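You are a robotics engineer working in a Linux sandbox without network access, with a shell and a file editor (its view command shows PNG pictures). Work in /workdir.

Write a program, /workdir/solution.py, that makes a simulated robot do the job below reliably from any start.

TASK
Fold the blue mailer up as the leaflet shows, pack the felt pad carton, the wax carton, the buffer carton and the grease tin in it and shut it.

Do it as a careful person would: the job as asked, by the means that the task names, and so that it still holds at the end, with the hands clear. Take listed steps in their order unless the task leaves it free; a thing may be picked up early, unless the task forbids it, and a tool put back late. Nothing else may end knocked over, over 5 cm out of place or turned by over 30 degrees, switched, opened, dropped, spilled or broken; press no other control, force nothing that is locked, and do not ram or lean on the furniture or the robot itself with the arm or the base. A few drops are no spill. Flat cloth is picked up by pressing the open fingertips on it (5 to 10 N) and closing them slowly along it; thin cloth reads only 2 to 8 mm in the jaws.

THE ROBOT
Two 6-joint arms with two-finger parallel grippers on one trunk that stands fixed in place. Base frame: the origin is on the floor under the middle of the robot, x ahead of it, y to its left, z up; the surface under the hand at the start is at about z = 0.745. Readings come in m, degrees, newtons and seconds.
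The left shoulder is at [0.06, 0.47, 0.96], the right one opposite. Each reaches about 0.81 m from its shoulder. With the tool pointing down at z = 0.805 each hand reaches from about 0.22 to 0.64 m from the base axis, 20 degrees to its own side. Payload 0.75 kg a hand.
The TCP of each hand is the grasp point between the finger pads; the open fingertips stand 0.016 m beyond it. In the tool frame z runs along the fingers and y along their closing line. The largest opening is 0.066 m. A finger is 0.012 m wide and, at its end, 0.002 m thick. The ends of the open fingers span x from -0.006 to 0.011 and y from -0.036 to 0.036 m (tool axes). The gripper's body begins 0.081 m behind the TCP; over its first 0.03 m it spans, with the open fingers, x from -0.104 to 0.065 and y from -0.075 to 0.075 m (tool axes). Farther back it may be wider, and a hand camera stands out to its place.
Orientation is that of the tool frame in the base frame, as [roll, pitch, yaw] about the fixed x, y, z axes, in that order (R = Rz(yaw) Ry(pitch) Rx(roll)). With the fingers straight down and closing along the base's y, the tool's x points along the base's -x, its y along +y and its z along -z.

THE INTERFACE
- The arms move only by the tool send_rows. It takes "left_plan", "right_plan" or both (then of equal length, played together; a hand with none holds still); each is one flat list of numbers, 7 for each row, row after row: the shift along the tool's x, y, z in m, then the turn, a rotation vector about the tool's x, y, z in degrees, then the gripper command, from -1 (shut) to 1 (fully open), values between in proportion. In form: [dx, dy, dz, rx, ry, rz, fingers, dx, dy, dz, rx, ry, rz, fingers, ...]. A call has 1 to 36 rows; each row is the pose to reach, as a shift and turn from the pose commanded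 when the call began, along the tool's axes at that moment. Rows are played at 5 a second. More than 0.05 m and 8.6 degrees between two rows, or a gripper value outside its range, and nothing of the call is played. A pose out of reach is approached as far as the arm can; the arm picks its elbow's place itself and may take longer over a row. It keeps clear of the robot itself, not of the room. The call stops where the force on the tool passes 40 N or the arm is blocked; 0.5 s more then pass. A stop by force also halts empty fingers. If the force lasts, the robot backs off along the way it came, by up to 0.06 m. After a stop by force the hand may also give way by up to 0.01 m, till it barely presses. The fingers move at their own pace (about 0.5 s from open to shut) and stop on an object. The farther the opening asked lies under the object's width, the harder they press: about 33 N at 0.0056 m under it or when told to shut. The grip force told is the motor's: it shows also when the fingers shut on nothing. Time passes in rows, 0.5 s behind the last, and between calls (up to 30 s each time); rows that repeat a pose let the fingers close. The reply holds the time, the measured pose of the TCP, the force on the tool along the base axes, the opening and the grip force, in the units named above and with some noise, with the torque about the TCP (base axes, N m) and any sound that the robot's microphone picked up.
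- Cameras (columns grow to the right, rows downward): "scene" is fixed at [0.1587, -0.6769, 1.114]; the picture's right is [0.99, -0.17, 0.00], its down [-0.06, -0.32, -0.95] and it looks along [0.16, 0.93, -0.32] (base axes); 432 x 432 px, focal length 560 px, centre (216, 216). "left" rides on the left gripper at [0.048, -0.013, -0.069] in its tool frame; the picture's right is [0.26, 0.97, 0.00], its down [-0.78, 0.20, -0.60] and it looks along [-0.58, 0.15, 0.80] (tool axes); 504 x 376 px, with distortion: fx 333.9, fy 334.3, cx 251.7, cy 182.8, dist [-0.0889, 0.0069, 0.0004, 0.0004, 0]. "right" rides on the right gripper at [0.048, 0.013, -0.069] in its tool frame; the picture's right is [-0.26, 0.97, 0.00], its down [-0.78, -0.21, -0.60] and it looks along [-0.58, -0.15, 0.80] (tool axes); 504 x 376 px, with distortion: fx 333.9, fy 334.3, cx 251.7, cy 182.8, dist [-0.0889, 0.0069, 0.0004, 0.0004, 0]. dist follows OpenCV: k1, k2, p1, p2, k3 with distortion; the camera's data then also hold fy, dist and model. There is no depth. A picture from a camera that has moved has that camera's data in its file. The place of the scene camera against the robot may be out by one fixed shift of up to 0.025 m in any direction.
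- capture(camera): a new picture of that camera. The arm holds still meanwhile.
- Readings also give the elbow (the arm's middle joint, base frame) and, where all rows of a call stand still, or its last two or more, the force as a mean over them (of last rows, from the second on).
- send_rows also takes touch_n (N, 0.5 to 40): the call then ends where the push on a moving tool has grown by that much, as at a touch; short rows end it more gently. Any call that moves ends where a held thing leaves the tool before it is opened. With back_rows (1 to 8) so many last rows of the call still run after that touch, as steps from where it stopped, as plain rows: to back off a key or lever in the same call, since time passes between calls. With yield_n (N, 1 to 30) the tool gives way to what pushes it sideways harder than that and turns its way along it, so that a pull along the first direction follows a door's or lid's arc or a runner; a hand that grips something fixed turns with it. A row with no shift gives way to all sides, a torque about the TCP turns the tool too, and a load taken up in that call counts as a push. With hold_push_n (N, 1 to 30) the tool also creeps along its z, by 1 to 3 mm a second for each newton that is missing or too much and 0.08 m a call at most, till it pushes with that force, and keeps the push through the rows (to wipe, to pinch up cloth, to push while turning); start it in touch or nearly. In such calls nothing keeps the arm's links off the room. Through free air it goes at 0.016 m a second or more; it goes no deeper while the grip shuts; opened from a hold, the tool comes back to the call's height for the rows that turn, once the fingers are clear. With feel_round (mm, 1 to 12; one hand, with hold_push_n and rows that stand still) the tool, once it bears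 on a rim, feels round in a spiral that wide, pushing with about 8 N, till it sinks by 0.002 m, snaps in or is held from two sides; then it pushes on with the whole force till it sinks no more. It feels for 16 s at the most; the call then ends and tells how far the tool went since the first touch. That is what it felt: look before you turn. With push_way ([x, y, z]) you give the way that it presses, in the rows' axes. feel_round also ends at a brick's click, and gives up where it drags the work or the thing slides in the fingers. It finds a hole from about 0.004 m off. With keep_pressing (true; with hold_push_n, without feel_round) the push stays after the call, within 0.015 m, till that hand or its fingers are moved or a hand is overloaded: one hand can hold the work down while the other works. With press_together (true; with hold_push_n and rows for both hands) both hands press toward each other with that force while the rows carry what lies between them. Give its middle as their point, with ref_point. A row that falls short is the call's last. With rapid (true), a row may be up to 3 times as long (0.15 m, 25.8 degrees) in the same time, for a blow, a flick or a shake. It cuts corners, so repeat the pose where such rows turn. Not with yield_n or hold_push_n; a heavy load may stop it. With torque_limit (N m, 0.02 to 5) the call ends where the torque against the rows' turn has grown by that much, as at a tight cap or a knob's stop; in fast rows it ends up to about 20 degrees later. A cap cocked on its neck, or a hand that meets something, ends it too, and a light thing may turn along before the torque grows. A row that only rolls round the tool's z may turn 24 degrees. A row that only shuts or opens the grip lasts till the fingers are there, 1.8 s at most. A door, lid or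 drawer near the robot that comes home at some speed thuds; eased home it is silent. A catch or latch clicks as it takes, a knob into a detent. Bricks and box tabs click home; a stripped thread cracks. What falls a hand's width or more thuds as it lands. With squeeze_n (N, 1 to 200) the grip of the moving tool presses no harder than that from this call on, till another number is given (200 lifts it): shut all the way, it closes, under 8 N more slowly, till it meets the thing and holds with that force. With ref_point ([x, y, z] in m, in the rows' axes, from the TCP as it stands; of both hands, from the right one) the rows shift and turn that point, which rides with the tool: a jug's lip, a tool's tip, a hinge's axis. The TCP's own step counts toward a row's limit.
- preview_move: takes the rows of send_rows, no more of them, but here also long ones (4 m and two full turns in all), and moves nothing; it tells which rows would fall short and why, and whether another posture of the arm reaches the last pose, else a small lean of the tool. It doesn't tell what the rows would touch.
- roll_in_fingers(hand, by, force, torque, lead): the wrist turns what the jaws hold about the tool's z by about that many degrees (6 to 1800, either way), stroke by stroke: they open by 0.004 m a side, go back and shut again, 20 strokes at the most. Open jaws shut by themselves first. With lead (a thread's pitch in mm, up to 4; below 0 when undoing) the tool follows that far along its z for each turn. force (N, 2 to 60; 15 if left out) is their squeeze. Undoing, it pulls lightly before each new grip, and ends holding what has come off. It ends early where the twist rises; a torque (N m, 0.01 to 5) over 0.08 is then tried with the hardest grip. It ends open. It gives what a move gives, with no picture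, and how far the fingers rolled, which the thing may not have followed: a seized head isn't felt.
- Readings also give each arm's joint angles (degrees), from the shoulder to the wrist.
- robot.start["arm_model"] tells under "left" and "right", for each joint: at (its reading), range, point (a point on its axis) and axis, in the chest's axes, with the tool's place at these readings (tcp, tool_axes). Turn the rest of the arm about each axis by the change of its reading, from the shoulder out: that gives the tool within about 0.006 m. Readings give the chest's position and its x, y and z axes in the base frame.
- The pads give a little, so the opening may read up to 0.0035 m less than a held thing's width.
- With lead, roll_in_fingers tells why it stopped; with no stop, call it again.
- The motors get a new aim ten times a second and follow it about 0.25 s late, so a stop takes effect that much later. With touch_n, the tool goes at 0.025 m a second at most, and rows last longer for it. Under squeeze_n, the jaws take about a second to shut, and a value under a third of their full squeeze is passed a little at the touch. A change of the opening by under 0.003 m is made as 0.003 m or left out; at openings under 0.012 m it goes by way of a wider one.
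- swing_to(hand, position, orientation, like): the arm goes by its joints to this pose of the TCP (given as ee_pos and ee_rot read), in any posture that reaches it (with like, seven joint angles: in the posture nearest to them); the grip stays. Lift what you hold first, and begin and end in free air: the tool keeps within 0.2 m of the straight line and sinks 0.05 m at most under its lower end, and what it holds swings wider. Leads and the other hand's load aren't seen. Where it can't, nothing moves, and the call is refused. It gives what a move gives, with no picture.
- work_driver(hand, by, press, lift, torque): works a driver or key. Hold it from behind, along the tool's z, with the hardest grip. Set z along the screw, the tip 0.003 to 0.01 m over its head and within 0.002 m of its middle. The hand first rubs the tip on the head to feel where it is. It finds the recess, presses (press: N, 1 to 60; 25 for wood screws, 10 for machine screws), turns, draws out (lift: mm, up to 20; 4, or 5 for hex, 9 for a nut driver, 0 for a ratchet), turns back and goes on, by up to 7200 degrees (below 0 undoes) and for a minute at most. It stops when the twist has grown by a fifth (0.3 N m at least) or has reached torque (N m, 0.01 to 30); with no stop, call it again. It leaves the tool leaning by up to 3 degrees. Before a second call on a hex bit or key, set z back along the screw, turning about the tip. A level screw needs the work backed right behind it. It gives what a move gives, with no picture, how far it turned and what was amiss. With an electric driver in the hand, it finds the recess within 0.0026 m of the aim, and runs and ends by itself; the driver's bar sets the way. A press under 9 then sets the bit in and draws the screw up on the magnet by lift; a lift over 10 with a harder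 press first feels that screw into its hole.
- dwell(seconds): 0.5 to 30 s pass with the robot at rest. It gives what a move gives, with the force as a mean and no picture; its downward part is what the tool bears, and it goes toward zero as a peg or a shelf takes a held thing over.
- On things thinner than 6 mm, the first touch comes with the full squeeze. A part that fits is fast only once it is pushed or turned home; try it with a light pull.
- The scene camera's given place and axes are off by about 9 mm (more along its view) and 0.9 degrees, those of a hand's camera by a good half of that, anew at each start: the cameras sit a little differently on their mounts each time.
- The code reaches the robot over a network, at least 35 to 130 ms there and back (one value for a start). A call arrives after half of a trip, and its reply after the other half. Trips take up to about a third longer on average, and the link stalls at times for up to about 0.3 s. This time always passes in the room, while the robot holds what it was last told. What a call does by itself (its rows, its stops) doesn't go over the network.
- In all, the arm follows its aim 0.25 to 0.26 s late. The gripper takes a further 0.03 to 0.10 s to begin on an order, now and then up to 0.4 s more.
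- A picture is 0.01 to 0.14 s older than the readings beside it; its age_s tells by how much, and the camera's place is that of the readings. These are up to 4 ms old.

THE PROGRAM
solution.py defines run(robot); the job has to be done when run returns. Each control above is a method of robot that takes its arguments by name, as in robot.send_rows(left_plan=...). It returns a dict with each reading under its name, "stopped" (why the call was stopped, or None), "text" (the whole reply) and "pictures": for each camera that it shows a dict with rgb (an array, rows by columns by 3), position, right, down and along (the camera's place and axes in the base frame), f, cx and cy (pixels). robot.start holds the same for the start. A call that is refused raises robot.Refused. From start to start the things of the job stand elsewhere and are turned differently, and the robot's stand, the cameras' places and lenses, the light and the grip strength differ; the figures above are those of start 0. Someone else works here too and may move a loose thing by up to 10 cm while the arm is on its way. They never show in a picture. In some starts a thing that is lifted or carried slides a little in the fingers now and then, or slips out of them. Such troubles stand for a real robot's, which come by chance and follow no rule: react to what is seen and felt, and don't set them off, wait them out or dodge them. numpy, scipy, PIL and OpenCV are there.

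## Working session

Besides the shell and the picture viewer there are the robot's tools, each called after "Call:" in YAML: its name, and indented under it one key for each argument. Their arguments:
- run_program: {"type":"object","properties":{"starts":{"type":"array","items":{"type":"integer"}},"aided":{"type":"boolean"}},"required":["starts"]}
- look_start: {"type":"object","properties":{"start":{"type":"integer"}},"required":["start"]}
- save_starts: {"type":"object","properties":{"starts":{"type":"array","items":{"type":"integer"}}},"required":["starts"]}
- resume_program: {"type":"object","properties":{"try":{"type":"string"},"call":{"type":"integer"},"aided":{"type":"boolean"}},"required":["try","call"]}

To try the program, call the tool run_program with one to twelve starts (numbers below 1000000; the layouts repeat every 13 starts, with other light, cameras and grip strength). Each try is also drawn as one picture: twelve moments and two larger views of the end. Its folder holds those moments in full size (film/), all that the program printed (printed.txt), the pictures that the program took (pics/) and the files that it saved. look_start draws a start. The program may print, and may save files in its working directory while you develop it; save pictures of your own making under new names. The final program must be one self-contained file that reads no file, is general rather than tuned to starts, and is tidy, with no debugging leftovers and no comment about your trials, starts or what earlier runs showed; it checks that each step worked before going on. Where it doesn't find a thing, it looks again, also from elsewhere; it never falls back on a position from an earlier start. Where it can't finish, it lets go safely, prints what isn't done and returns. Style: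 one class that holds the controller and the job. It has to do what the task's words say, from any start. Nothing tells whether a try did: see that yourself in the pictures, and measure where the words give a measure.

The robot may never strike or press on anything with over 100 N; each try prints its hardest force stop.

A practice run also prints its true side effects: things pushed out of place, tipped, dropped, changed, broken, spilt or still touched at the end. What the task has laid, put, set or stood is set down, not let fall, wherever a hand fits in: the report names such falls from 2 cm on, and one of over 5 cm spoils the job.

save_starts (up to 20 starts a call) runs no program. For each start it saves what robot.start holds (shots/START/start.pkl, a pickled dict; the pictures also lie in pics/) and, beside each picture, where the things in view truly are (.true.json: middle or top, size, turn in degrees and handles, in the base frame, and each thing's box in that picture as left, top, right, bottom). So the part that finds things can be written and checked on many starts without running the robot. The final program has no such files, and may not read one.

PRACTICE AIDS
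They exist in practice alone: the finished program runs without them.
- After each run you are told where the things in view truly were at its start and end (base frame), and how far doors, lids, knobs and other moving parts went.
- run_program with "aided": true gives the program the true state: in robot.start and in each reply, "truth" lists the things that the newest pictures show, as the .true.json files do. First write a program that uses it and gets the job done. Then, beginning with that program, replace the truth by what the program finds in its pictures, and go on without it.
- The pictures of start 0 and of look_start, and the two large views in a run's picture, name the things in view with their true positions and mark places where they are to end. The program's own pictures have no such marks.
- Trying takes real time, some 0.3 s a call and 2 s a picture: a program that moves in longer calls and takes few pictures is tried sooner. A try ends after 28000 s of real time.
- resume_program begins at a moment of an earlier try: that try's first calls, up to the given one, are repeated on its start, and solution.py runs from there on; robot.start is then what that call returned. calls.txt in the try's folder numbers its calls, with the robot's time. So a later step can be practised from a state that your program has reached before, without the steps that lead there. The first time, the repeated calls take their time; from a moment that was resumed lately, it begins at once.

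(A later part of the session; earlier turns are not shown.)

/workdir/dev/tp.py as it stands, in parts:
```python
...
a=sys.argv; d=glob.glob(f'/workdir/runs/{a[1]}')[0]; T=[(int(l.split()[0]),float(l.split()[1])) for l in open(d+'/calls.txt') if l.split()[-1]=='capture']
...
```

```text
truly, parts that move: blue mailer right front ear turns from 90 (shut) to 0 (open) degrees: -0 at the start, -9.7 to 170.8 on the way, 89.6 at the end; blue mailer front wall turns from 90 (shut) to 0 (open) degrees: 0 at the start, 0 to 148.4 on the way, 89.2 at the end; blue mailer right outer wall turns from 90 (shut) to 0 (open) degrees: 0 at the start, 0 to 90.7 on the way, 89.7 at the end; blue mailer right wall top turns from 90 (shut) to 0 (open) degrees: 0 at the start, 0 to 114.2 on the way, 81.5 at the end; blue mailer right inner wall turns from 90 (shut) to 0 (open) degrees: 0 at the start, -1.1 to 118.3 on the way, 98.4 at the end; blue mailer right back ear turns from 90 (shut) to 0 (open) degrees: 0 at the start, -8.7 to 146.6 on the way, 89.6 at the end; blue mailer back wall turns from 90 (shut) to 0 (open) degrees: -0 at the start, -0 to 146.9 on the way, 91.2 at the end; blue mailer left front ear turns from 90 (shut) to 0 (open) degrees: -0 at the start, -33.9 to 162.8 on the way, 89.6 at the end
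felt pad carton carried: the right arm was stopped: stopped in row 5 (right hand): the held thing left the tool; the commanded pose is now the measured one
The mailer is folded, packed and shut.

start 145: the program ran to its end; ended at 1561 s after 898 calls; force stops 0; side effects: none; picture: runs/142_start145/film.png
truly, at the start (base frame, m): blue mailer middle [0.316, 0.228, 0.746], turned -72.0 degrees; felt pad carton middle [0.39, -0.311, 0.763], turned -180.0 degrees; blue mailer inside top [0.32, 0.23, 0.748], turned -72.0 degrees; wax carton middle [0.39, -0.243, 0.763], turned -180.0 degrees; buffer carton middle [0.39, -0.177, 0.763], turned -180.0 degrees; grease tin middle [0.348, -0.107, 0.763], turned -180.0 degrees; spares board middle [0.39, -0.213, 0.749], turned -180.0 degrees; blue mailer right front ear middle [0.268, 0.078, 0.746], turned to -0.0 degrees (shut 90.0, open 0.0); blue mailer right inner wall middle [0.381, 0.032, 0.746], turned to 0.0 degrees (shut 90.0, open 0.0); blue mailer right outer wall middle [0.359, 0.099, 0.746], turned to 0.0 degrees (shut 90.0, open 0.0); blue mailer right wall top middle [0.37, 0.065, 0.746], turned to 0.0 degrees (shut 90.0, open 0.0); blue mailer front wall middle [0.227, 0.199, 0.746], turned to 0.0 degrees (shut 90.0, open 0.0); blue mailer right back ear middle [0.444, 0.137, 0.746], turned to 0.0 degrees (shut 90.0, open 0.0); blue mailer back wall middle [0.405, 0.258, 0.746], turned to -0.0 degrees (shut 90.0, open 0.0); blue mailer left front ear middle [0.188, 0.32, 0.746], turned to -0.0 degrees (shut 90.0, open 0.0); blue mailer right lid wing middle [0.53, 0.177, 0.746], turned to 0.0 degrees (shut 90.0, open 0.0)
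truly, at the end (base frame, m): blue mailer left wall top middle [0.437, 0.182, 0.812], turned to 81.5 degrees (shut 90.0, open 0.0); blue mailer left lid wing middle [0.434, 0.173, 0.785], turned to 93.5 degrees (shut 90.0, open 0.0); blue mailer left outer wall middle [0.438, 0.185, 0.779], turned to 89.6 degrees (shut 90.0, open 0.0); blue mailer left inner wall middle [0.436, 0.179, 0.781], turned to 97.8 degrees (shut 90.0, open 0.0); blue mailer right wall top middle [0.365, -0.005, 0.812], turned to 80.4 degrees (shut 90.0, open 0.0); blue mailer lid middle [0.401, 0.089, 0.809], turned to 91.2 degrees (shut 90.0, open 0.0); blue mailer right lid wing middle [0.369, 0.004, 0.785], turned to 93.3 degrees (shut 90.0, open 0.0); blue mailer right outer wall middle [0.363, -0.008, 0.779], turned to 89.7 degrees (shut 90.0, open 0.0); blue mailer right inner wall middle [0.366, -0.001, 0.781], turned to 98.8 degrees (shut 90.0, open 0.0); blue mailer front wall middle [0.343, 0.111, 0.779], turned to 89.3 degrees (shut 90.0, open 0.0); blue mailer tuck flap middle [0.346, 0.11, 0.778], turned to 88.4 degrees (shut 90.0, open 0.0); blue mailer back wall middle [0.458, 0.067, 0.779], turned to 91.0 degrees (shut 90.0, open 0.0); spares board middle [0.395, -0.219, 0.749], turned -180.0 degrees; mailer leaflet middle [0.804, 0.239, 0.878], turned -81.0 degrees
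truly, parts that move: blue mailer right front ear turns from 90 (shut) to 0 (open) degrees: -0 at the start, -9.1 to 172 on the way, 89.6 at the end; blue mailer right inner wall turns from 90 (shut) to 0 (open) degrees: 0 at the start, -0.5 to 117.1 on the way, 98.8 at the end; blue mailer right outer wall turns from 90 (shut) to 0 (open) degrees: 0 at the start, 0 to 90.4 on the way, 89.7 at the end; blue mailer right wall top turns from 90 (shut) to 0 (open) degrees: 0 at the start, 0 to 111 on the way, 80.4 at the end; blue mailer front wall turns from 90 (shut) to 0 (open) degrees: 0 at the start, 0 to 147.9 on the way, 89.3 at the end; blue mailer right back ear turns from 90 (shut) to 0 (open) degrees: 0 at the start, -9.9 to 146.2 on the way, 89.6 at the end; blue mailer back wall turns from 90 (shut) to 0 (open) degrees: -0 at the start, -0 to 147.7 on the way, 91 at the end; blue mailer left front ear turns from 90 (shut) to 0 (open) degrees: -0 at the start, -33.9 to 163.4 on the way, 89.5 at the end
The mailer is folded, packed and shut.

start 146: the program ran to its end; ended at 1547 s after 906 calls; force stops 1, the hardest at 41 N; side effects: none; picture: runs/142_start146/film.png
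truly, at the start (base frame, m): blue mailer middle [0.377, 0.241, 0.746], turned -101.0 degrees; felt pad carton middle [0.452, -0.258, 0.763], turned -140.0 degrees; blue mailer inside top [0.38, 0.24, 0.748], turned -101.0 degrees; wax carton middle [0.408, -0.206, 0.763], turned -140.0 degrees; buffer carton middle [0.366, -0.155, 0.763], turned -140.0 degrees; grease tin middle [0.288, -0.129, 0.763], turned -140.0 degrees; blue mailer right outer wall middle [0.35, 0.107, 0.746], turned to 0.0 degrees (shut 90.0, open 0.0); blue mailer right back ear middle [0.442, 0.098, 0.746], turned to 0.0 degrees (shut 90.0, open 0.0); blue mailer right wall top middle [0.343, 0.072, 0.746], turned to 0.0 degrees (shut 90.0, open 0.0); blue mailer back wall middle [0.469, 0.222, 0.746], turned to -0.0 degrees (shut 90.0, open 0.0); blue mailer right front ear middle [0.261, 0.134, 0.746], turned to -0.0 degrees (shut 90.0, open 0.0); blue mailer right inner wall middle [0.336, 0.038, 0.746], turned to 0.0 degrees (shut 90.0, open 0.0); blue mailer front wall middle [0.285, 0.259, 0.746], turned to 0.0 degrees (shut 90.0, open 0.0); blue mailer right lid wing middle [0.537, 0.09, 0.746], turned to 0.0 degrees (shut 90.0, open 0.0); blue mailer lid middle [0.559, 0.204, 0.746], turned to -0.0 degrees (shut 90.0, open 0.0); blue mailer left outer wall middle [0.403, 0.374, 0.746], turned to 0.0 degrees (shut 90.0, open 0.0)
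truly, at the end (base frame, m): blue mailer left wall top middle [0.43, 0.226, 0.812], turned to 81.5 degrees (shut 90.0, open 0.0); blue mailer left lid wing middle [0.427, 0.217, 0.785], turned to 93.7 degrees (shut 90.0, open 0.0); blue mailer left outer wall middle [0.431, 0.229, 0.779], turned to 89.6 degrees (shut 90.0, open 0.0); blue mailer left inner wall middle [0.429, 0.222, 0.781], turned to 97.8 degrees (shut 90.0, open 0.0); blue mailer right wall top middle [0.363, 0.037, 0.812], turned to 82.2 degrees (shut 90.0, open 0.0); blue mailer lid middle [0.397, 0.132, 0.809], turned to 91.1 degrees (shut 90.0, open 0.0); blue mailer right lid wing middle [0.366, 0.046, 0.785], turned to 92.8 degrees (shut 90.0, open 0.0); blue mailer right outer wall middle [0.362, 0.034, 0.779], turned to 89.7 degrees (shut 90.0, open 0.0); blue mailer right inner wall middle [0.364, 0.04, 0.78], turned to 97.9 degrees (shut 90.0, open 0.0); blue mailer back wall middle [0.454, 0.111, 0.779], turned to 91.1 degrees (shut 90.0, open 0.0); blue mailer front wall middle [0.338, 0.152, 0.779], turned to 89.3 degrees (shut 90.0, open 0.0); blue mailer tuck flap middle [0.341, 0.151, 0.778], turned to 88.5 degrees (shut 90.0, open 0.0); spares board middle [0.398, -0.177, 0.749], turned -136.0 degrees; mailer leaflet middle [0.803, 0.247, 0.878], turned -88.0 degrees
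truly, parts that move: blue mailer right outer wall turns from 90 (shut) to 0 (open) degrees: 0 at the start, 0 to 90.8 on the way, 89.7 at the end; blue mailer right back ear turns from 90 (shut) to 0 (open) degrees: 0 at the start, -9.6 to 144.4 on the way, 89.6 at the end; blue mailer right wall top turns from 90 (shut) to 0 (open) degrees: 0 at the start, 0 to 100.5 on the way, 82.2 at the end; blue mailer back wall turns from 90 (shut) to 0 (open) degrees: -0 at the start, -0 to 147.6 on the way, 91.1 at the end; blue mailer right front ear turns from 90 (shut) to 0 (open) degrees: -0 at the start, -9.8 to 169.3 on the way, 89.6 at the end; blue mailer right inner wall turns from 90 (shut) to 0 (open) degrees: 0 at the start, -0.1 to 119.9 on the way, 97.9 at the end; blue mailer front wall turns from 90 (shut) to 0 (open) degrees: 0 at the start, 0 to 148.4 on the way, 89.3 at the end; blue mailer right lid wing turns from 90 (shut) to 0 (open) degrees: 0 at the start, 0 to 172 on the way, 92.8 at the end
back wall up: the right arm was stopped: stopped in row 4 (right hand): the force on the tool passed its limit at 41 N (the readings are from after the stop); the commanded pose is now the measured one
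The mailer is folded, packed and shut.

start 147: the program ran to its end; ended at 1626 s after 932 calls; force stops 0; side effects: none; picture: runs/142_start147/film.png
truly, at the start (base frame, m): blue mailer middle [0.386, 0.152, 0.746], turned -84.0 degrees; felt pad carton middle [0.424, -0.345, 0.763], turned -169.0 degrees; blue mailer inside top [0.39, 0.152, 0.748], turned -84.0 degrees; wax carton middle [0.41, -0.278, 0.763], turned -169.0 degrees; buffer carton middle [0.398, -0.213, 0.763], turned -169.0 degrees; grease tin middle [0.343, -0.153, 0.763], turned -169.0 degrees; spares board middle [0.405, -0.249, 0.749], turned -169.0 degrees; blue mailer front wall middle [0.292, 0.143, 0.746], turned to 0.0 degrees (shut 90.0, open 0.0); blue mailer right front ear middle [0.306, 0.016, 0.746], turned to -0.0 degrees (shut 90.0, open 0.0); blue mailer right outer wall middle [0.399, 0.016, 0.746], turned to 0.0 degrees (shut 90.0, open 0.0); blue mailer right inner wall middle [0.406, -0.054, 0.746], turned to 0.0 degrees (shut 90.0, open 0.0); blue mailer right wall top middle [0.402, -0.019, 0.746], turned to 0.0 degrees (shut 90.0, open 0.0); blue mailer back wall middle [0.479, 0.161, 0.746], turned to -0.0 degrees (shut 90.0, open 0.0); blue mailer right back ear middle [0.49, 0.034, 0.746], turned to 0.0 degrees (shut 90.0, open 0.0); blue mailer left front ear middle [0.281, 0.27, 0.746], turned to -0.0 degrees (shut 90.0, open 0.0); blue mailer left outer wall middle [0.372, 0.287, 0.746], turned to 0.0 degrees (shut 90.0, open 0.0)
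truly, at the end (base frame, m): blue mailer left wall top middle [0.452, 0.154, 0.812], turned to 80.7 degrees (shut 90.0, open 0.0); blue mailer right wall top middle [0.38, -0.033, 0.812], turned to 80.0 degrees (shut 90.0, open 0.0); blue mailer left lid wing middle [0.449, 0.145, 0.785], turned to 93.1 degrees (shut 90.0, open 0.0); blue mailer left outer wall middle [0.453, 0.157, 0.779], turned to 89.6 degrees (shut 90.0, open 0.0); blue mailer left inner wall middle [0.45, 0.151, 0.781], turned to 98.5 degrees (shut 90.0, open 0.0); blue mailer right lid wing middle [0.383, -0.024, 0.785], turned to 92.8 degrees (shut 90.0, open 0.0); blue mailer right inner wall middle [0.381, -0.03, 0.781], turned to 99.9 degrees (shut 90.0, open 0.0); blue mailer right outer wall middle [0.379, -0.036, 0.779], turned to 89.7 degrees (shut 90.0, open 0.0); blue mailer lid middle [0.416, 0.061, 0.809], turned to 91.0 degrees (shut 90.0, open 0.0); blue mailer front wall middle [0.358, 0.083, 0.779], turned to 89.2 degrees (shut 90.0, open 0.0); blue mailer tuck flap middle [0.361, 0.082, 0.778], turned to 88.6 degrees (shut 90.0, open 0.0); blue mailer back wall middle [0.472, 0.039, 0.779], turned to 91.2 degrees (shut 90.0, open 0.0); spares board middle [0.405, -0.249, 0.749], turned -169.0 degrees; mailer leaflet middle [0.858, 0.184, 0.878], turned -89.0 degrees
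truly, parts that move: blue mailer front wall turns from 90 (shut) to 0 (open) degrees: 0 at the start, 0 to 148.5 on the way, 89.2 at the end; blue mailer right front ear turns from 90 (shut) to 0 (open) degrees: -0 at the start, -9.8 to 172 on the way, 89.6 at the end; blue mailer right outer wall turns from 90 (shut) to 0 (open) degrees: 0 at the start, 0 to 90.4 on the way, 89.7 at the end; blue mailer right inner wall turns from 90 (shut) to 0 (open) degrees: 0 at the start, -0.9 to 118.5 on the way, 99.9 at the end; blue mailer right wall top turns from 90 (shut) to 0 (open) degrees: 0 at the start, 0 to 110 on the way, 80 at the end; blue mailer back wall turns from 90 (shut) to 0 (open) degrees: -0 at the start, -0 to 147.4 on the way, 91.2 at the end; blue mailer right back ear turns from 90 (shut) to 0 (open) degrees: 0 at the start, -9.4 to 145.4 on the way, 89.6 at the end; blue mailer left front ear turns from 90 (shut) to 0 (open) degrees: -0 at the start, -34 to 160.4 on the way, 89.6 at the end
wax carton carried: the right arm was stopped: stopped in row 5 (right hand): the held thing left the tool; the commanded pose is now the measured one
The mailer is folded, packed and shut.

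start 148: the program ran to its end; ended at 1620 s after 907 calls; force stops 0; side effects: none; picture: runs/142_start148/film.png
truly, at the start (base frame, m): blue mailer middle [0.372, 0.346, 0.746], turned -95.0 degrees; felt pad carton middle [0.607, -0.103, 0.763], turned -69.0 degrees; blue mailer inside top [0.376, 0.346, 0.748], turned -95.0 degrees; wax carton middle [0.543, -0.127, 0.763], turned -69.0 degrees; buffer carton middle [0.481, -0.151, 0.763], turned -69.0 degrees; grease tin middle [0.431, -0.215, 0.763], turned -69.0 degrees; blue mailer right wall top middle [0.357, 0.175, 0.746], turned to 0.0 degrees (shut 90.0, open 0.0); blue mailer right outer wall middle [0.36, 0.211, 0.746], turned to 0.0 degrees (shut 90.0, open 0.0); blue mailer right inner wall middle [0.354, 0.14, 0.746], turned to 0.0 degrees (shut 90.0, open 0.0); blue mailer right back ear middle [0.453, 0.211, 0.746], turned to 0.0 degrees (shut 90.0, open 0.0); blue mailer right front ear middle [0.268, 0.227, 0.746], turned to -0.0 degrees (shut 90.0, open 0.0); blue mailer right lid wing middle [0.548, 0.214, 0.746], turned to 0.0 degrees (shut 90.0, open 0.0); blue mailer back wall middle [0.466, 0.338, 0.746], turned to -0.0 degrees (shut 90.0, open 0.0); blue mailer front wall middle [0.279, 0.354, 0.746], turned to 0.0 degrees (shut 90.0, open 0.0); blue mailer lid middle [0.558, 0.33, 0.746], turned to -0.0 degrees (shut 90.0, open 0.0); spares board middle [0.515, -0.138, 0.749], turned -69.0 degrees
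truly, at the end (base frame, m): blue mailer left wall top middle [0.449, 0.247, 0.812], turned to 81.5 degrees (shut 90.0, open 0.0); blue mailer left lid wing middle [0.447, 0.238, 0.785], turned to 93.3 degrees (shut 90.0, open 0.0); blue mailer left outer wall middle [0.45, 0.25, 0.779], turned to 89.6 degrees (shut 90.0, open 0.0); blue mailer left inner wall middle [0.448, 0.244, 0.781], turned to 97.8 degrees (shut 90.0, open 0.0); blue mailer right wall top middle [0.381, 0.059, 0.812], turned to 80.7 degrees (shut 90.0, open 0.0); blue mailer lid middle [0.415, 0.153, 0.809], turned to 91.2 degrees (shut 90.0, open 0.0); blue mailer right lid wing middle [0.385, 0.068, 0.785], turned to 93.4 degrees (shut 90.0, open 0.0); blue mailer front wall middle [0.357, 0.174, 0.779], turned to 89.4 degrees (shut 90.0, open 0.0); blue mailer tuck flap middle [0.36, 0.173, 0.778], turned to 88.4 degrees (shut 90.0, open 0.0); blue mailer right outer wall middle [0.38, 0.056, 0.779], turned to 89.7 degrees (shut 90.0, open 0.0); blue mailer right inner wall middle [0.382, 0.062, 0.781], turned to 99.5 degrees (shut 90.0, open 0.0); blue mailer back wall middle [0.472, 0.132, 0.779], turned to 91.0 degrees (shut 90.0, open 0.0); spares board middle [0.525, -0.134, 0.749], turned -71.0 degrees; mailer leaflet middle [0.806, 0.259, 0.878], turned -89.0 degrees
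truly, parts that move: blue mailer right wall top turns from 90 (shut) to 0 (open) degrees: 0 at the start, 0 to 98 on the way, 80.7 at the end; blue mailer right outer wall turns from 90 (shut) to 0 (open) degrees: 0 at the start, 0 to 90.4 on the way, 89.7 at the end; blue mailer right inner wall turns from 90 (shut) to 0 (open) degrees: 0 at the start, -0.1 to 121.2 on the way, 99.5 at the end; blue mailer right back ear turns from 90 (shut) to 0 (open) degrees: 0 at the start, -9.1 to 146.1 on the way, 89.6 at the end; blue mailer right front ear turns from 90 (shut) to 0 (open) degrees: -0 at the start, -9 to 170.7 on the way, 89.6 at the end; blue mailer right lid wing turns from 90 (shut) to 0 (open) degrees: 0 at the start, 0 to 172 on the way, 93.4 at the end; blue mailer back wall turns from 90 (shut) to 0 (open) degrees: -0 at the start, -0 to 147 on the way, 91 at the end; blue mailer front wall turns from 90 (shut) to 0 (open) degrees: 0 at the start, 0 to 147.6 on the way, 89.4 at the end
The mailer is folded, packed and shut.

start 149: the program ran to its end; ended at 1716 s after 1011 calls; force stops 3, the hardest at 40 N; side effects: none; picture: runs/142_start149/film.png
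truly, at the start (base frame, m): blue mailer middle [0.36, 0.341, 0.746], turned -64.0 degrees; felt pad carton middle [0.549, -0.035, 0.763], turned -101.0 degrees; blue mailer inside top [0.364, 0.343, 0.748], turned -64.0 degrees; wax carton middle [0.483, -0.021, 0.763], turned -101.0 degrees; buffer carton middle [0.418, -0.008, 0.763], turned -101.0 degrees; grease tin middle [0.341, -0.036, 0.763], turned -101.0 degrees; spares board middle [0.453, -0.015, 0.749], turned -101.0 degrees; blue mailer right inner wall middle [0.453, 0.156, 0.746], turned to 0.0 degrees (shut 90.0, open 0.0); blue mailer back wall middle [0.444, 0.383, 0.746], turned to -0.0 degrees (shut 90.0, open 0.0); blue mailer right front ear middle [0.334, 0.186, 0.746], turned to -0.0 degrees (shut 90.0, open 0.0); blue mailer right wall top middle [0.437, 0.188, 0.746], turned to 0.0 degrees (shut 90.0, open 0.0); blue mailer lid middle [0.527, 0.424, 0.746], turned to -0.0 degrees (shut 90.0, open 0.0); blue mailer left back ear middle [0.386, 0.497, 0.746], turned to 0.0 degrees (shut 90.0, open 0.0); blue mailer right back ear middle [0.5, 0.269, 0.746], turned to 0.0 degrees (shut 90.0, open 0.0); blue mailer right outer wall middle [0.421, 0.22, 0.746], turned to 0.0 degrees (shut 90.0, open 0.0); blue mailer left outer wall middle [0.299, 0.463, 0.746], turned to 0.0 degrees (shut 90.0, open 0.0)
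truly, at the end (base frame, m): blue mailer left wall top middle [0.442, 0.359, 0.812], turned to 82.5 degrees (shut 90.0, open 0.0); blue mailer left lid wing middle [0.44, 0.349, 0.785], turned to 93.4 degrees (shut 90.0, open 0.0); blue mailer left outer wall middle [0.443, 0.362, 0.779], turned to 89.6 degrees (shut 90.0, open 0.0); blue mailer left inner wall middle [0.441, 0.355, 0.78], turned to 96.8 degrees (shut 90.0, open 0.0); blue mailer right wall top middle [0.39, 0.165, 0.812], turned to 80.6 degrees (shut 90.0, open 0.0); blue mailer lid middle [0.416, 0.262, 0.809], turned to 91.1 degrees (shut 90.0, open 0.0); blue mailer right lid wing middle [0.393, 0.174, 0.785], turned to 92.5 degrees (shut 90.0, open 0.0); blue mailer right outer wall middle [0.389, 0.162, 0.779], turned to 89.7 degrees (shut 90.0, open 0.0); blue mailer right inner wall middle [0.391, 0.168, 0.781], turned to 99.7 degrees (shut 90.0, open 0.0); blue mailer front wall middle [0.356, 0.278, 0.779], turned to 89.2 degrees (shut 90.0, open 0.0); blue mailer tuck flap middle [0.359, 0.277, 0.778], turned to 88.6 degrees (shut 90.0, open 0.0); blue mailer back wall middle [0.475, 0.246, 0.779], turned to 91.1 degrees (shut 90.0, open 0.0); spares board middle [0.452, 0.0, 0.749], turned -100.0 degrees; mailer leaflet middle [0.807, 0.334, 0.878], turned -90.0 degrees
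truly, parts that move: blue mailer right inner wall turns from 90 (shut) to 0 (open) degrees: 0 at the start, -0.8 to 119.3 on the way, 99.7 at the end; blue mailer back wall turns from 90 (shut) to 0 (open) degrees: -0 at the start, -0 to 147.2 on the way, 91.1 at the end; blue mailer right front ear turns from 90 (shut) to 0 (open) degrees: -0 at the start, -9.6 to 168.8 on the way, 89.6 at the end; blue mailer right wall top turns from 90 (shut) to 0 (open) degrees: 0 at the start, 0 to 113.5 on the way, 80.6 at the end; blue mailer lid turns from 90 (shut) to 0 (open) degrees: -0 at the start, -4.7 to 91.1 on the way, 91.1 at the end; blue mailer left back ear turns from 90 (shut) to 0 (open) degrees: 0 at the start, -31.5 to 158.1 on the way, 89.6 at the end; blue mailer right back ear turns from 90 (shut) to 0 (open) degrees: 0 at the start, -8.9 to 146.4 on the way, 89.6 at the end; blue mailer right outer wall turns from 90 (shut) to 0 (open) degrees: 0 at the start, 0 to 90.4 on the way, 89.7 at the end
sliding: the left arm was stopped: stopped in row 3 (left hand): the force on the tool passed its limit at 40 N (the readings are from after the stop); the commanded pose is now the measured one
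sliding: the left arm was stopped: stopped in row 5 (left hand): the force on the tool passed its limit at 40 N (the readings are from after the stop); the commanded pose is now the measured one
sliding: the left arm was stopped: stopped in row 4 (left hand): the force on the tool passed its limit at 40 N (the readings are from after the stop); the commanded pose is now the measured one
The mailer is folded, packed and shut.

start 150: the program ran to its end; ended at 1524 s after 868 calls; force stops 0; side effects: none; picture: runs/142_start150/film.png
truly, at the start (base frame, m): blue mailer middle [0.34, 0.239, 0.746], turned -85.0 degrees; felt pad carton middle [0.499, -0.268, 0.763], turned -147.0 degrees; blue mailer inside top [0.344, 0.239, 0.748], turned -85.0 degrees; wax carton middle [0.462, -0.211, 0.763], turned -147.0 degrees; buffer carton middle [0.425, -0.156, 0.763], turned -147.0 degrees; grease tin middle [0.352, -0.12, 0.763], turned -147.0 degrees; blue mailer right outer wall middle [0.352, 0.104, 0.746], turned to 0.0 degrees (shut 90.0, open 0.0); blue mailer right front ear middle [0.259, 0.104, 0.746], turned to -0.0 degrees (shut 90.0, open 0.0); blue mailer right wall top middle [0.355, 0.068, 0.746], turned to 0.0 degrees (shut 90.0, open 0.0); blue mailer front wall middle [0.247, 0.231, 0.746], turned to 0.0 degrees (shut 90.0, open 0.0); blue mailer right inner wall middle [0.358, 0.033, 0.746], turned to 0.0 degrees (shut 90.0, open 0.0); blue mailer right back ear middle [0.444, 0.12, 0.746], turned to 0.0 degrees (shut 90.0, open 0.0); blue mailer back wall middle [0.434, 0.247, 0.746], turned to -0.0 degrees (shut 90.0, open 0.0); spares board middle [0.445, -0.186, 0.749], turned -147.0 degrees; blue mailer right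 lid wing middle [0.537, 0.14, 0.746], turned to 0.0 degrees (shut 90.0, open 0.0); blue mailer lid middle [0.526, 0.255, 0.746], turned to -0.0 degrees (shut 90.0, open 0.0)
truly, at the end (base frame, m): blue mailer left wall top middle [0.45, 0.234, 0.812], turned to 81.3 degrees (shut 90.0, open 0.0); blue mailer left lid wing middle [0.447, 0.224, 0.785], turned to 94.1 degrees (shut 90.0, open 0.0); blue mailer left outer wall middle [0.451, 0.237, 0.779], turned to 89.6 degrees (shut 90.0, open 0.0); blue mailer left inner wall middle [0.449, 0.23, 0.781], turned to 98.0 degrees (shut 90.0, open 0.0); blue mailer right wall top middle [0.377, 0.047, 0.812], turned to 80.7 degrees (shut 90.0, open 0.0); blue mailer lid middle [0.414, 0.14, 0.809], turned to 91.1 degrees (shut 90.0, open 0.0); blue mailer right lid wing middle [0.381, 0.056, 0.785], turned to 92.9 degrees (shut 90.0, open 0.0); blue mailer right outer wall middle [0.376, 0.044, 0.779], turned to 89.7 degrees (shut 90.0, open 0.0); blue mailer right inner wall middle [0.378, 0.05, 0.781], turned to 99.4 degrees (shut 90.0, open 0.0); blue mailer front wall middle [0.356, 0.163, 0.779], turned to 89.3 degrees (shut 90.0, open 0.0); blue mailer tuck flap middle [0.359, 0.162, 0.778], turned to 88.5 degrees (shut 90.0, open 0.0); blue mailer back wall middle [0.47, 0.118, 0.779], turned to 91.1 degrees (shut 90.0, open 0.0); mailer leaflet middle [0.757, 0.308, 0.878], turned -82.0 degrees; spares board middle [0.455, -0.18, 0.749], turned -145.0 degrees
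truly, parts that move: blue mailer right outer wall turns from 90 (shut) to 0 (open) degrees: 0 at the start, 0 to 90.5 on the way, 89.7 at the end; blue mailer right front ear turns from 90 (shut) to 0 (open) degrees: -0 at the start, -9.7 to 167.4 on the way, 89.6 at the end; blue mailer right wall top turns from 90 (shut) to 0 (open) degrees: 0 at the start, 0 to 99.8 on the way, 80.7 at the end; blue mailer front wall turns from 90 (shut) to 0 (open) degrees: 0 at the start, 0 to 148.4 on the way, 89.3 at the end; blue mailer right inner wall turns from 90 (shut) to 0 (open) degrees: 0 at the start, -0.1 to 121.6 on the way, 99.4 at the end; blue mailer right back ear turns from 90 (shut) to 0 (open) degrees: 0 at the start, -9.7 to 147.1 on the way, 89.6 at the end; blue mailer back wall turns from 90 (shut) to 0 (open) degrees: -0 at the start, -0 to 147.6 on the way, 91.1 at the end; blue mailer right lid wing turns from 90 (shut) to 0 (open) degrees: 0 at the start, -0.1 to 172 on the way, 92.9 at the end
The mailer is folded, packed and shut.

start 151: the program ran to its end; ended at 1558 s after 882 calls; force stops 0; side effects: none; picture: runs/142_start151/film.png
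truly, at the start (base frame, m): blue mailer middle [0.322, 0.092, 0.746], turned -75.0 degrees; felt pad carton middle [0.477, -0.218, 0.763], turned -23.0 degrees; blue mailer inside top [0.326, 0.093, 0.748], turned -75.0 degrees; wax carton middle [0.45, -0.281, 0.763], turned -23.0 degrees; buffer carton middle [0.425, -0.341, 0.763], turned -23.0 degrees; grease tin middle [0.436, -0.422, 0.763], turned -23.0 degrees; blue mailer right outer wall middle [0.357, -0.04, 0.746], turned to 0.0 degrees (shut 90.0, open 0.0); spares board middle [0.439, -0.308, 0.749], turned -23.0 degrees; blue mailer right back ear middle [0.444, -0.008, 0.746], turned to 0.0 degrees (shut 90.0, open 0.0); blue mailer right wall top middle [0.366, -0.074, 0.746], turned to 0.0 degrees (shut 90.0, open 0.0); blue mailer back wall middle [0.413, 0.116, 0.746], turned to -0.0 degrees (shut 90.0, open 0.0); blue mailer right front ear middle [0.265, -0.055, 0.746], turned to -0.0 degrees (shut 90.0, open 0.0); blue mailer front wall middle [0.231, 0.068, 0.746], turned to 0.0 degrees (shut 90.0, open 0.0); blue mailer right inner wall middle [0.375, -0.108, 0.746], turned to 0.0 degrees (shut 90.0, open 0.0); blue mailer right lid wing middle [0.533, 0.027, 0.746], turned to 0.0 degrees (shut 90.0, open 0.0); blue mailer lid middle [0.502, 0.14, 0.746], turned to -0.0 degrees (shut 90.0, open 0.0)
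truly, at the end (base frame, m): blue mailer left wall top middle [0.449, 0.16, 0.812], turned to 83.3 degrees (shut 90.0, open 0.0); blue mailer right wall top middle [0.381, -0.028, 0.812], turned to 80.4 degrees (shut 90.0, open 0.0); blue mailer left lid wing middle [0.446, 0.151, 0.785], turned to 93.5 degrees (shut 90.0, open 0.0); blue mailer left outer wall middle [0.45, 0.163, 0.779], turned to 89.6 degrees (shut 90.0, open 0.0); blue mailer left inner wall middle [0.448, 0.156, 0.78], turned to 96.0 degrees (shut 90.0, open 0.0); blue mailer right lid wing middle [0.384, -0.02, 0.785], turned to 92.6 degrees (shut 90.0, open 0.0); blue mailer right inner wall middle [0.382, -0.025, 0.781], turned to 99.8 degrees (shut 90.0, open 0.0); blue mailer right outer wall middle [0.38, -0.031, 0.779], turned to 89.7 degrees (shut 90.0, open 0.0); blue mailer lid middle [0.415, 0.066, 0.809], turned to 91.0 degrees (shut 90.0, open 0.0); blue mailer front wall middle [0.357, 0.087, 0.779], turned to 89.2 degrees (shut 90.0, open 0.0); blue mailer tuck flap middle [0.359, 0.086, 0.778], turned to 88.6 degrees (shut 90.0, open 0.0); blue mailer back wall middle [0.472, 0.045, 0.779], turned to 91.2 degrees (shut 90.0, open 0.0); spares board middle [0.439, -0.308, 0.749], turned -23.0 degrees; mailer leaflet middle [0.807, 0.089, 0.878], turned -90.0 degrees
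truly, parts that move: blue mailer right outer wall turns from 90 (shut) to 0 (open) degrees: 0 at the start, 0 to 90.4 on the way, 89.7 at the end; blue mailer right back ear turns from 90 (shut) to 0 (open) degrees: 0 at the start, -9.2 to 146.8 on the way, 89.6 at the end; blue mailer right wall top turns from 90 (shut) to 0 (open) degrees: 0 at the start, -0.3 to 112.1 on the way, 80.4 at the end; blue mailer back wall turns from 90 (shut) to 0 (open) degrees: -0 at the start, -0 to 147.2 on the way, 91.2 at the end; blue mailer right front ear turns from 90 (shut) to 0 (open) degrees: -0 at the start, -9.1 to 168.3 on the way, 89.6 at the end; blue mailer front wall turns from 90 (shut) to 0 (open) degrees: 0 at the start, 0 to 147.9 on the way, 89.2 at the end; blue mailer right inner wall turns from 90 (shut) to 0 (open) degrees: 0 at the start, -1 to 121.8 on the way, 99.8 at the end; blue mailer right lid wing turns from 90 (shut) to 0 (open) degrees: 0 at the start, -5.6 to 172 on the way, 92.6 at the end
The mailer is folded, packed and shut.

start 152: the program ran to its end; ended at 1646 s after 951 calls; force stops 2, the hardest at 40 N; side effects: none; picture: runs/142_start152/film.png
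truly, at the start (base frame, m): blue mailer middle [0.261, 0.257, 0.746], turned -102.0 degrees; felt pad carton middle [0.467, -0.118, 0.763], turned -102.0 degrees; blue mailer inside top [0.265, 0.256, 0.748], turned -102.0 degrees; wax carton middle [0.401, -0.104, 0.763], turned -102.0 degrees; buffer carton middle [0.336, -0.09, 0.763], turned -102.0 degrees; grease tin middle [0.259, -0.117, 0.763], turned -102.0 degrees; spares board middle [0.371, -0.098, 0.749], turned -102.0 degrees; blue mailer lid middle [0.444, 0.219, 0.746], turned to -0.0 degrees (shut 90.0, open 0.0); blue mailer back wall middle [0.353, 0.238, 0.746], turned to -0.0 degrees (shut 90.0, open 0.0); blue mailer right lid wing middle [0.421, 0.105, 0.746], turned to 0.0 degrees (shut 90.0, open 0.0); blue mailer left lid wing middle [0.468, 0.332, 0.746], turned to 0.0 degrees (shut 90.0, open 0.0); blue mailer tuck flap middle [0.531, 0.2, 0.746], turned to -0.0 degrees (shut 90.0, open 0.0); blue mailer right back ear middle [0.326, 0.113, 0.746], turned to 0.0 degrees (shut 90.0, open 0.0); blue mailer left back ear middle [0.378, 0.363, 0.746], turned to 0.0 degrees (shut 90.0, open 0.0); blue mailer right inner wall middle [0.219, 0.054, 0.746], turned to 0.0 degrees (shut 90.0, open 0.0); blue mailer right outer wall middle [0.233, 0.124, 0.746], turned to 0.0 degrees (shut 90.0, open 0.0)
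truly, at the end (base frame, m): blue mailer left wall top middle [0.44, 0.262, 0.812], turned to 81.0 degrees (shut 90.0, open 0.0); blue mailer left lid wing middle [0.437, 0.252, 0.785], turned to 94.9 degrees (shut 90.0, open 0.0); blue mailer left outer wall middle [0.441, 0.265, 0.779], turned to 89.6 degrees (shut 90.0, open 0.0); blue mailer left inner wall middle [0.439, 0.258, 0.781], turned to 98.3 degrees (shut 90.0, open 0.0); blue mailer right wall top middle [0.376, 0.072, 0.812], turned to 80.5 degrees (shut 90.0, open 0.0); blue mailer lid middle [0.408, 0.167, 0.809], turned to 91.1 degrees (shut 90.0, open 0.0); blue mailer right lid wing middle [0.379, 0.081, 0.785], turned to 93.1 degrees (shut 90.0, open 0.0); blue mailer right outer wall middle [0.375, 0.069, 0.779], turned to 89.7 degrees (shut 90.0, open 0.0); blue mailer right inner wall middle [0.377, 0.075, 0.781], turned to 99.7 degrees (shut 90.0, open 0.0); blue mailer front wall middle [0.349, 0.187, 0.779], turned to 89.3 degrees (shut 90.0, open 0.0); blue mailer tuck flap middle [0.352, 0.186, 0.778], turned to 88.5 degrees (shut 90.0, open 0.0); spares board middle [0.368, -0.09, 0.749], turned -97.0 degrees; blue mailer back wall middle [0.466, 0.148, 0.779], turned to 91.1 degrees (shut 90.0, open 0.0); mailer leaflet middle [0.757, 0.338, 0.878], turned -88.0 degrees
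truly, parts that move: blue mailer lid turns from 90 (shut) to 0 (open) degrees: -0 at the start, -3.9 to 91.5 on the way, 91.1 at the end; blue mailer back wall turns from 90 (shut) to 0 (open) degrees: -0 at the start, -0 to 147.5 on the way, 91.1 at the end; blue mailer right lid wing turns from 90 (shut) to 0 (open) degrees: 0 at the start, 0 to 172 on the way, 93.1 at the end; blue mailer left lid wing turns from 90 (shut) to 0 (open) degrees: 0 at the start, 0 to 172 on the way, 94.9 at the end; blue mailer tuck flap turns from 90 (shut) to 0 (open) degrees: -0 at the start, -0 to 145 on the way, 88.5 at the end; blue mailer right back ear turns from 90 (shut) to 0 (open) degrees: 0 at the start, -9.5 to 149.4 on the way, 89.6 at the end; blue mailer left back ear turns from 90 (shut) to 0 (open) degrees: 0 at the start, -31.1 to 158.9 on the way, 89.6 at the end; blue mailer right inner wall turns from 90 (shut) to 0 (open) degrees: 0 at the start, -0.6 to 119.2 on the way, 99.7 at the end
sliding: the left arm was stopped: stopped in row 3 (left hand): the force on the tool passed its limit at 40 N (the readings are from after the stop); the commanded pose is now the measured one
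sliding: the left arm was stopped: stopped in row 4 (left hand): the force on the tool passed its limit at 40 N (the readings are from after the stop); the commanded pose is now the measured one
The mailer is folded, packed and shut.

start 154: the program ran to its end; ended at 1729 s after 1002 calls; force stops 2, the hardest at 40 N; side effects: none; picture: runs/142_start154/film.png
truly, at the start (base frame, m): blue mailer middle [0.374, 0.177, 0.746], turned -72.0 degrees; felt pad carton middle [0.335, -0.14, 0.763], turned 88.0 degrees; blue mailer inside top [0.378, 0.178, 0.748], turned -72.0 degrees; wax carton middle [0.403, -0.142, 0.763], turned 88.0 degrees; buffer carton middle [0.469, -0.144, 0.763], turned 88.0 degrees; grease tin middle [0.54, -0.105, 0.763], turned 88.0 degrees; blue mailer back wall middle [0.464, 0.207, 0.746], turned to -0.0 degrees (shut 90.0, open 0.0); blue mailer front wall middle [0.285, 0.148, 0.746], turned to 0.0 degrees (shut 90.0, open 0.0); blue mailer left outer wall middle [0.332, 0.306, 0.746], turned to 0.0 degrees (shut 90.0, open 0.0); blue mailer left back ear middle [0.422, 0.327, 0.746], turned to 0.0 degrees (shut 90.0, open 0.0); blue mailer left front ear middle [0.246, 0.269, 0.746], turned to -0.0 degrees (shut 90.0, open 0.0); blue mailer left wall top middle [0.32, 0.34, 0.746], turned to 0.0 degrees (shut 90.0, open 0.0); blue mailer right outer wall middle [0.417, 0.048, 0.746], turned to 0.0 degrees (shut 90.0, open 0.0); blue mailer right back ear middle [0.502, 0.085, 0.746], turned to 0.0 degrees (shut 90.0, open 0.0); blue mailer right front ear middle [0.326, 0.027, 0.746], turned to -0.0 degrees (shut 90.0, open 0.0); spares board middle [0.433, -0.143, 0.749], turned 88.0 degrees
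truly, at the end (base frame, m): blue mailer left wall top middle [0.442, 0.193, 0.812], turned to 80.7 degrees (shut 90.0, open 0.0); blue mailer left lid wing middle [0.439, 0.184, 0.785], turned to 95.2 degrees (shut 90.0, open 0.0); blue mailer left outer wall middle [0.443, 0.197, 0.779], turned to 89.6 degrees (shut 90.0, open 0.0); blue mailer left inner wall middle [0.441, 0.19, 0.781], turned to 98.6 degrees (shut 90.0, open 0.0); blue mailer right wall top middle [0.374, 0.005, 0.812], turned to 81.0 degrees (shut 90.0, open 0.0); blue mailer lid middle [0.408, 0.099, 0.809], turned to 91.1 degrees (shut 90.0, open 0.0); blue mailer right lid wing middle [0.378, 0.014, 0.785], turned to 93.1 degrees (shut 90.0, open 0.0); blue mailer right outer wall middle [0.373, 0.002, 0.779], turned to 89.6 degrees (shut 90.0, open 0.0); blue mailer right inner wall middle [0.375, 0.009, 0.781], turned to 98.2 degrees (shut 90.0, open 0.0); blue mailer back wall middle [0.465, 0.079, 0.779], turned to 91.1 degrees (shut 90.0, open 0.0); blue mailer tuck flap middle [0.353, 0.119, 0.778], turned to 88.5 degrees (shut 90.0, open 0.0); blue mailer front wall middle [0.35, 0.12, 0.779], turned to 89.3 degrees (shut 90.0, open 0.0); spares board middle [0.431, -0.142, 0.749], turned 71.0 degrees; mailer leaflet middle [0.854, 0.206, 0.878], turned -94.0 degrees
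truly, parts that move: blue mailer back wall turns from 90 (shut) to 0 (open) degrees: -0 at the start, -0 to 147.6 on the way, 91.1 at the end; blue mailer front wall turns from 90 (shut) to 0 (open) degrees: 0 at the start, 0 to 148.9 on the way, 89.3 at the end; blue mailer left outer wall turns from 90 (shut) to 0 (open) degrees: 0 at the start, 0 to 90.4 on the way, 89.6 at the end; blue mailer left back ear turns from 90 (shut) to 0 (open) degrees: 0 at the start, -31.9 to 164.7 on the way, 89.7 at the end; blue mailer left front ear turns from 90 (shut) to 0 (open) degrees: -0 at the start, -33.8 to 163.5 on the way, 89.6 at the end; blue mailer left wall top turns from 90 (shut) to 0 (open) degrees: 0 at the start, -0.9 to 107.7 on the way, 80.7 at the end; blue mailer right outer wall turns from 90 (shut) to 0 (open) degrees: 0 at the start, 0 to 90.4 on the way, 89.6 at the end; blue mailer right back ear turns from 90 (shut) to 0 (open) degrees: 0 at the start, -9.8 to 148.4 on the way, 89.6 at the end
back wall up: the right arm was stopped: stopped in row 4 (right hand): the force on the tool passed its limit at 40 N (the readings are from after the stop); the commanded pose is now the measured one
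sliding: the left arm was stopped: stopped in row 4 (left hand): the force on the tool passed its limit at 40 N (the readings are from after the stop); the commanded pose is now the measured one
The mailer is folded, packed and shut.
```

```bash
cd /workdir; python3 dev/chk.py 142_start140 142_start143 142_start144 142_start145 142_start146 142_start147 && cp /tmp/chk.png /tmp/chk1.png; python3 dev/chk.py 142_start148 142_start149 142_start150 142_start151 142_start152 142_start154; python3 -c "
import cv2,numpy as np
cv2.imwrite('/tmp/chk.png',np.vstack([cv2.imread('/tmp/chk1.png'),cv2.imread('/tmp/chk.png')]))"; for s in 144 147; do echo $s; grep swing runs/142_start$s/calls.txt | tr '\n' ';'; done; for s in 146 154; do echo $s; grep swing runs/142_start$s/calls.txt | head -24| tr '\n' ';'; done
```

```text
144
105 189.6 s swing_to;129 256.5 s swing_to;149 311.4 s swing_to;160 325.9 s swing_to;175 349.3 s swing_to;197 396.2 s swing_to;267 494.5 s swing_to;310 569.2 s swing_to;448 835.2 s swing_to;449 836.0 s swing_to;505 919.1 s swing_to;514 952.9 s swing_to;543 1006.9 s swing_to;573 1065.0 s swing_to;605 1107.6 s swing_to;606 1108.4 s swing_to;607 1109.1 s swing_to;610 1112.6 s swing_to;611 1113.4 s swing_to;613 1115.5 s swing_to;824 1419.2 s swing_to;825 1419.9 s swing_to;834 1432.3 s swing_to;859 1480.7 s swing_to;870 1495.5 s swing_to;896 1547.3 s swing_to;147
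77 154.1 s swing_to;103 220.5 s swing_to;122 280.5 s swing_to;132 292.3 s swing_to;147 317.0 s swing_to;172 369.4 s swing_to;237 471.1 s swing_to;272 532.6 s swing_to;505 959.8 s swing_to;514 991.8 s swing_to;544 1047.5 s swing_to;559 1086.7 s swing_to;560 1088.0 s swing_to;578 1113.1 s swing_to;645 1205.9 s swing_to;646 1206.7 s swing_to;647 1207.5 s swing_to;650 1211.0 s swing_to;651 1211.7 s swing_to;654 1215.4 s swing_to;839 1466.3 s swing_to;864 1515.2 s swing_to;875 1528.7 s swing_to;901 1578.4 s swing_to;917 1603.7 s swing_to;918 1604.4 s swing_to;146
93 177.4 s swing_to;115 235.0 s swing_to;135 286.4 s swing_to;141 292.2 s swing_to;142 293.0 s swing_to;143 293.8 s swing_to;146 297.3 s swing_to;147 298.1 s swing_to;150 301.8 s swing_to;165 322.4 s swing_to;178 343.5 s swing_to;204 395.0 s swing_to;250 458.3 s swing_to;290 528.5 s swing_to;426 794.4 s swing_to;427 795.6 s swing_to;489 887.7 s swing_to;498 919.5 s swing_to;527 972.7 s swing_to;542 1010.5 s swing_to;543 1011.2 s swing_to;561 1038.1 s swing_to;772 1334.4 s swing_to;773 1335.2 s swing_to;154
111 203.9 s swing_to;133 265.8 s swing_to;151 317.4 s swing_to;157 323.3 s swing_to;158 324.1 s swing_to;159 324.9 s swing_to;162 328.6 s swing_to;163 329.4 s swing_to;166 333.1 s swing_to;181 351.0 s swing_to;219 406.1 s swing_to;243 458.2 s swing_to;252 470.4 s swing_to;253 471.3 s swing_to;254 472.1 s swing_to;257 475.9 s swing_to;258 476.7 s swing_to;260 479.4 s swing_to;338 593.6 s swing_to;379 666.8 s swing_to;516 935.8 s swing_to;517 936.6 s swing_to;575 1029.9 s swing_to;583 1060.7 s swing_to;
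```

View /tmp/chk.png

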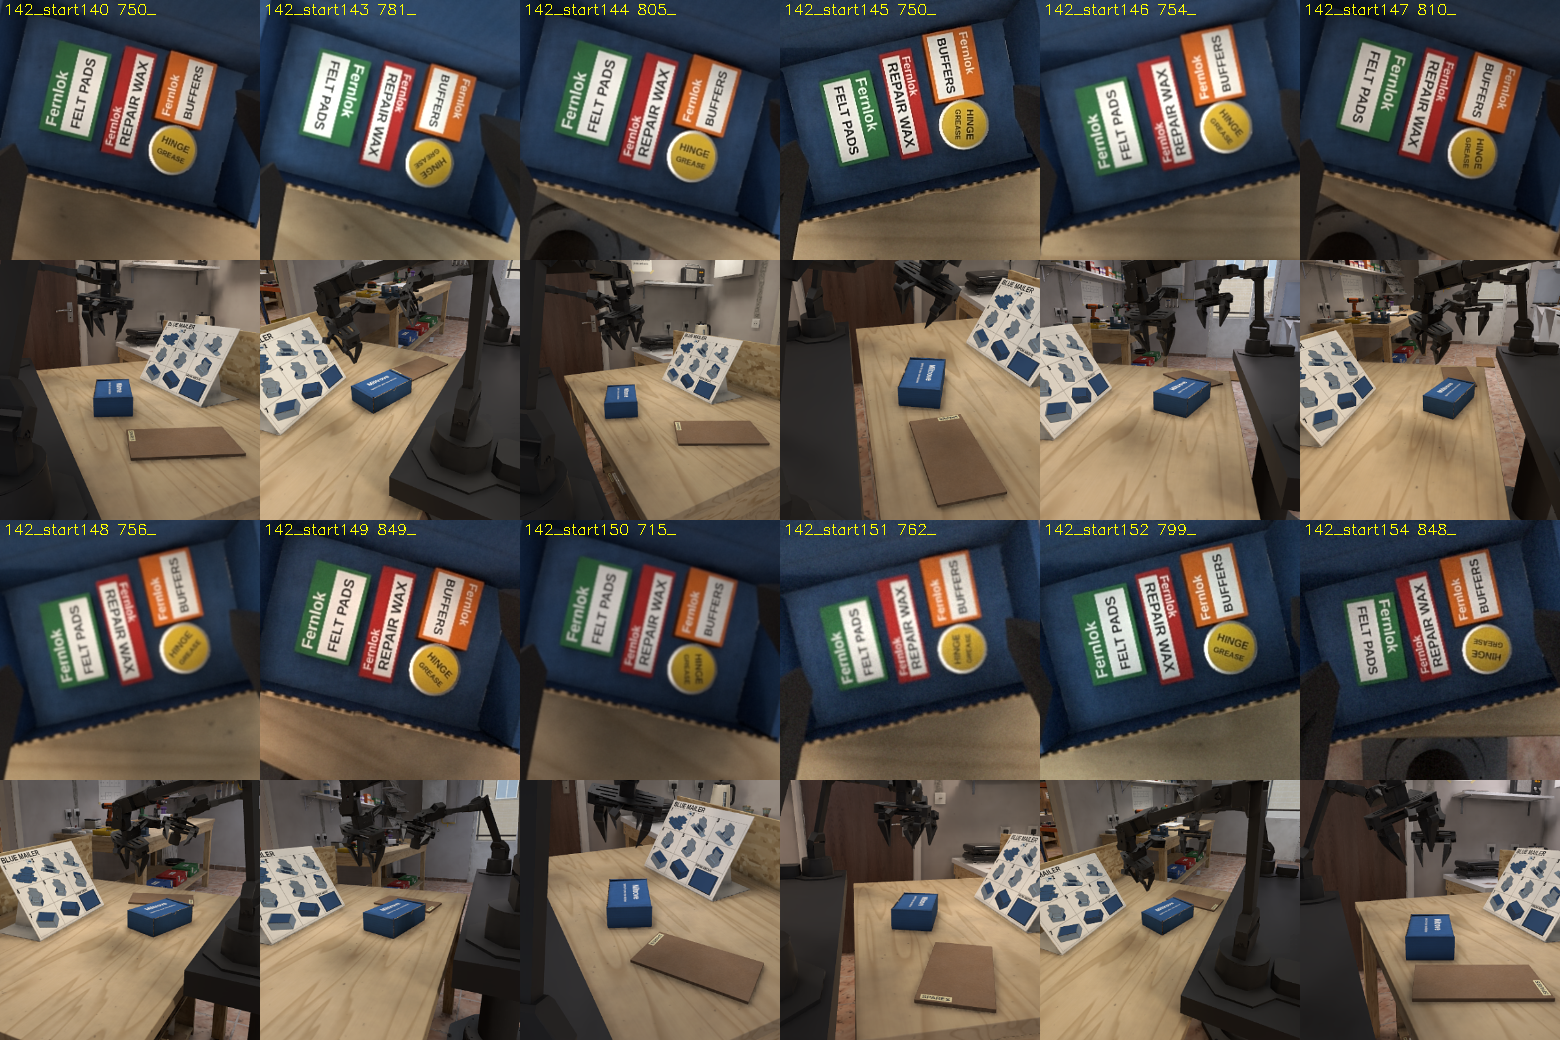

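```bash
cd /workdir; python3 dev/tp.py 142_start144 1095 1140 sr 6 0.52; cp /tmp/a.png /tmp/a1.png; python3 dev/tp.py 142_start147 1193 1238 sr 6 0.52; python3 -c "
import cv2,numpy as np
cv2.imwrite('/tmp/a.png',np.vstack([cv2.imread('/tmp/a1.png'),cv2.imread('/tmp/a.png')]))"; sed -n 598,607p runs/142_start144/calls.txt | tr '\n' ';'; echo; sed -n 638,647p runs/142_start147/calls.txt | tr '\n' ';'
```

```text
7
7
598 1097.2 s send_rows;599 1098.1 s send_rows;600 1099.1 s send_rows;601 1099.1 s capture;602 1101.1 s send_rows;603 1104.4 s send_rows;604 1106.9 s send_rows;605 1107.6 s swing_to;606 1108.4 s swing_to;607 1109.1 s swing_to;
638 1195.4 s send_rows;639 1196.4 s send_rows;640 1197.3 s send_rows;641 1197.4 s capture;642 1199.4 s send_rows;643 1202.7 s send_rows;644 1205.1 s send_rows;645 1205.9 s swing_to;646 1206.7 s swing_to;647 1207.5 s swing_to;
```

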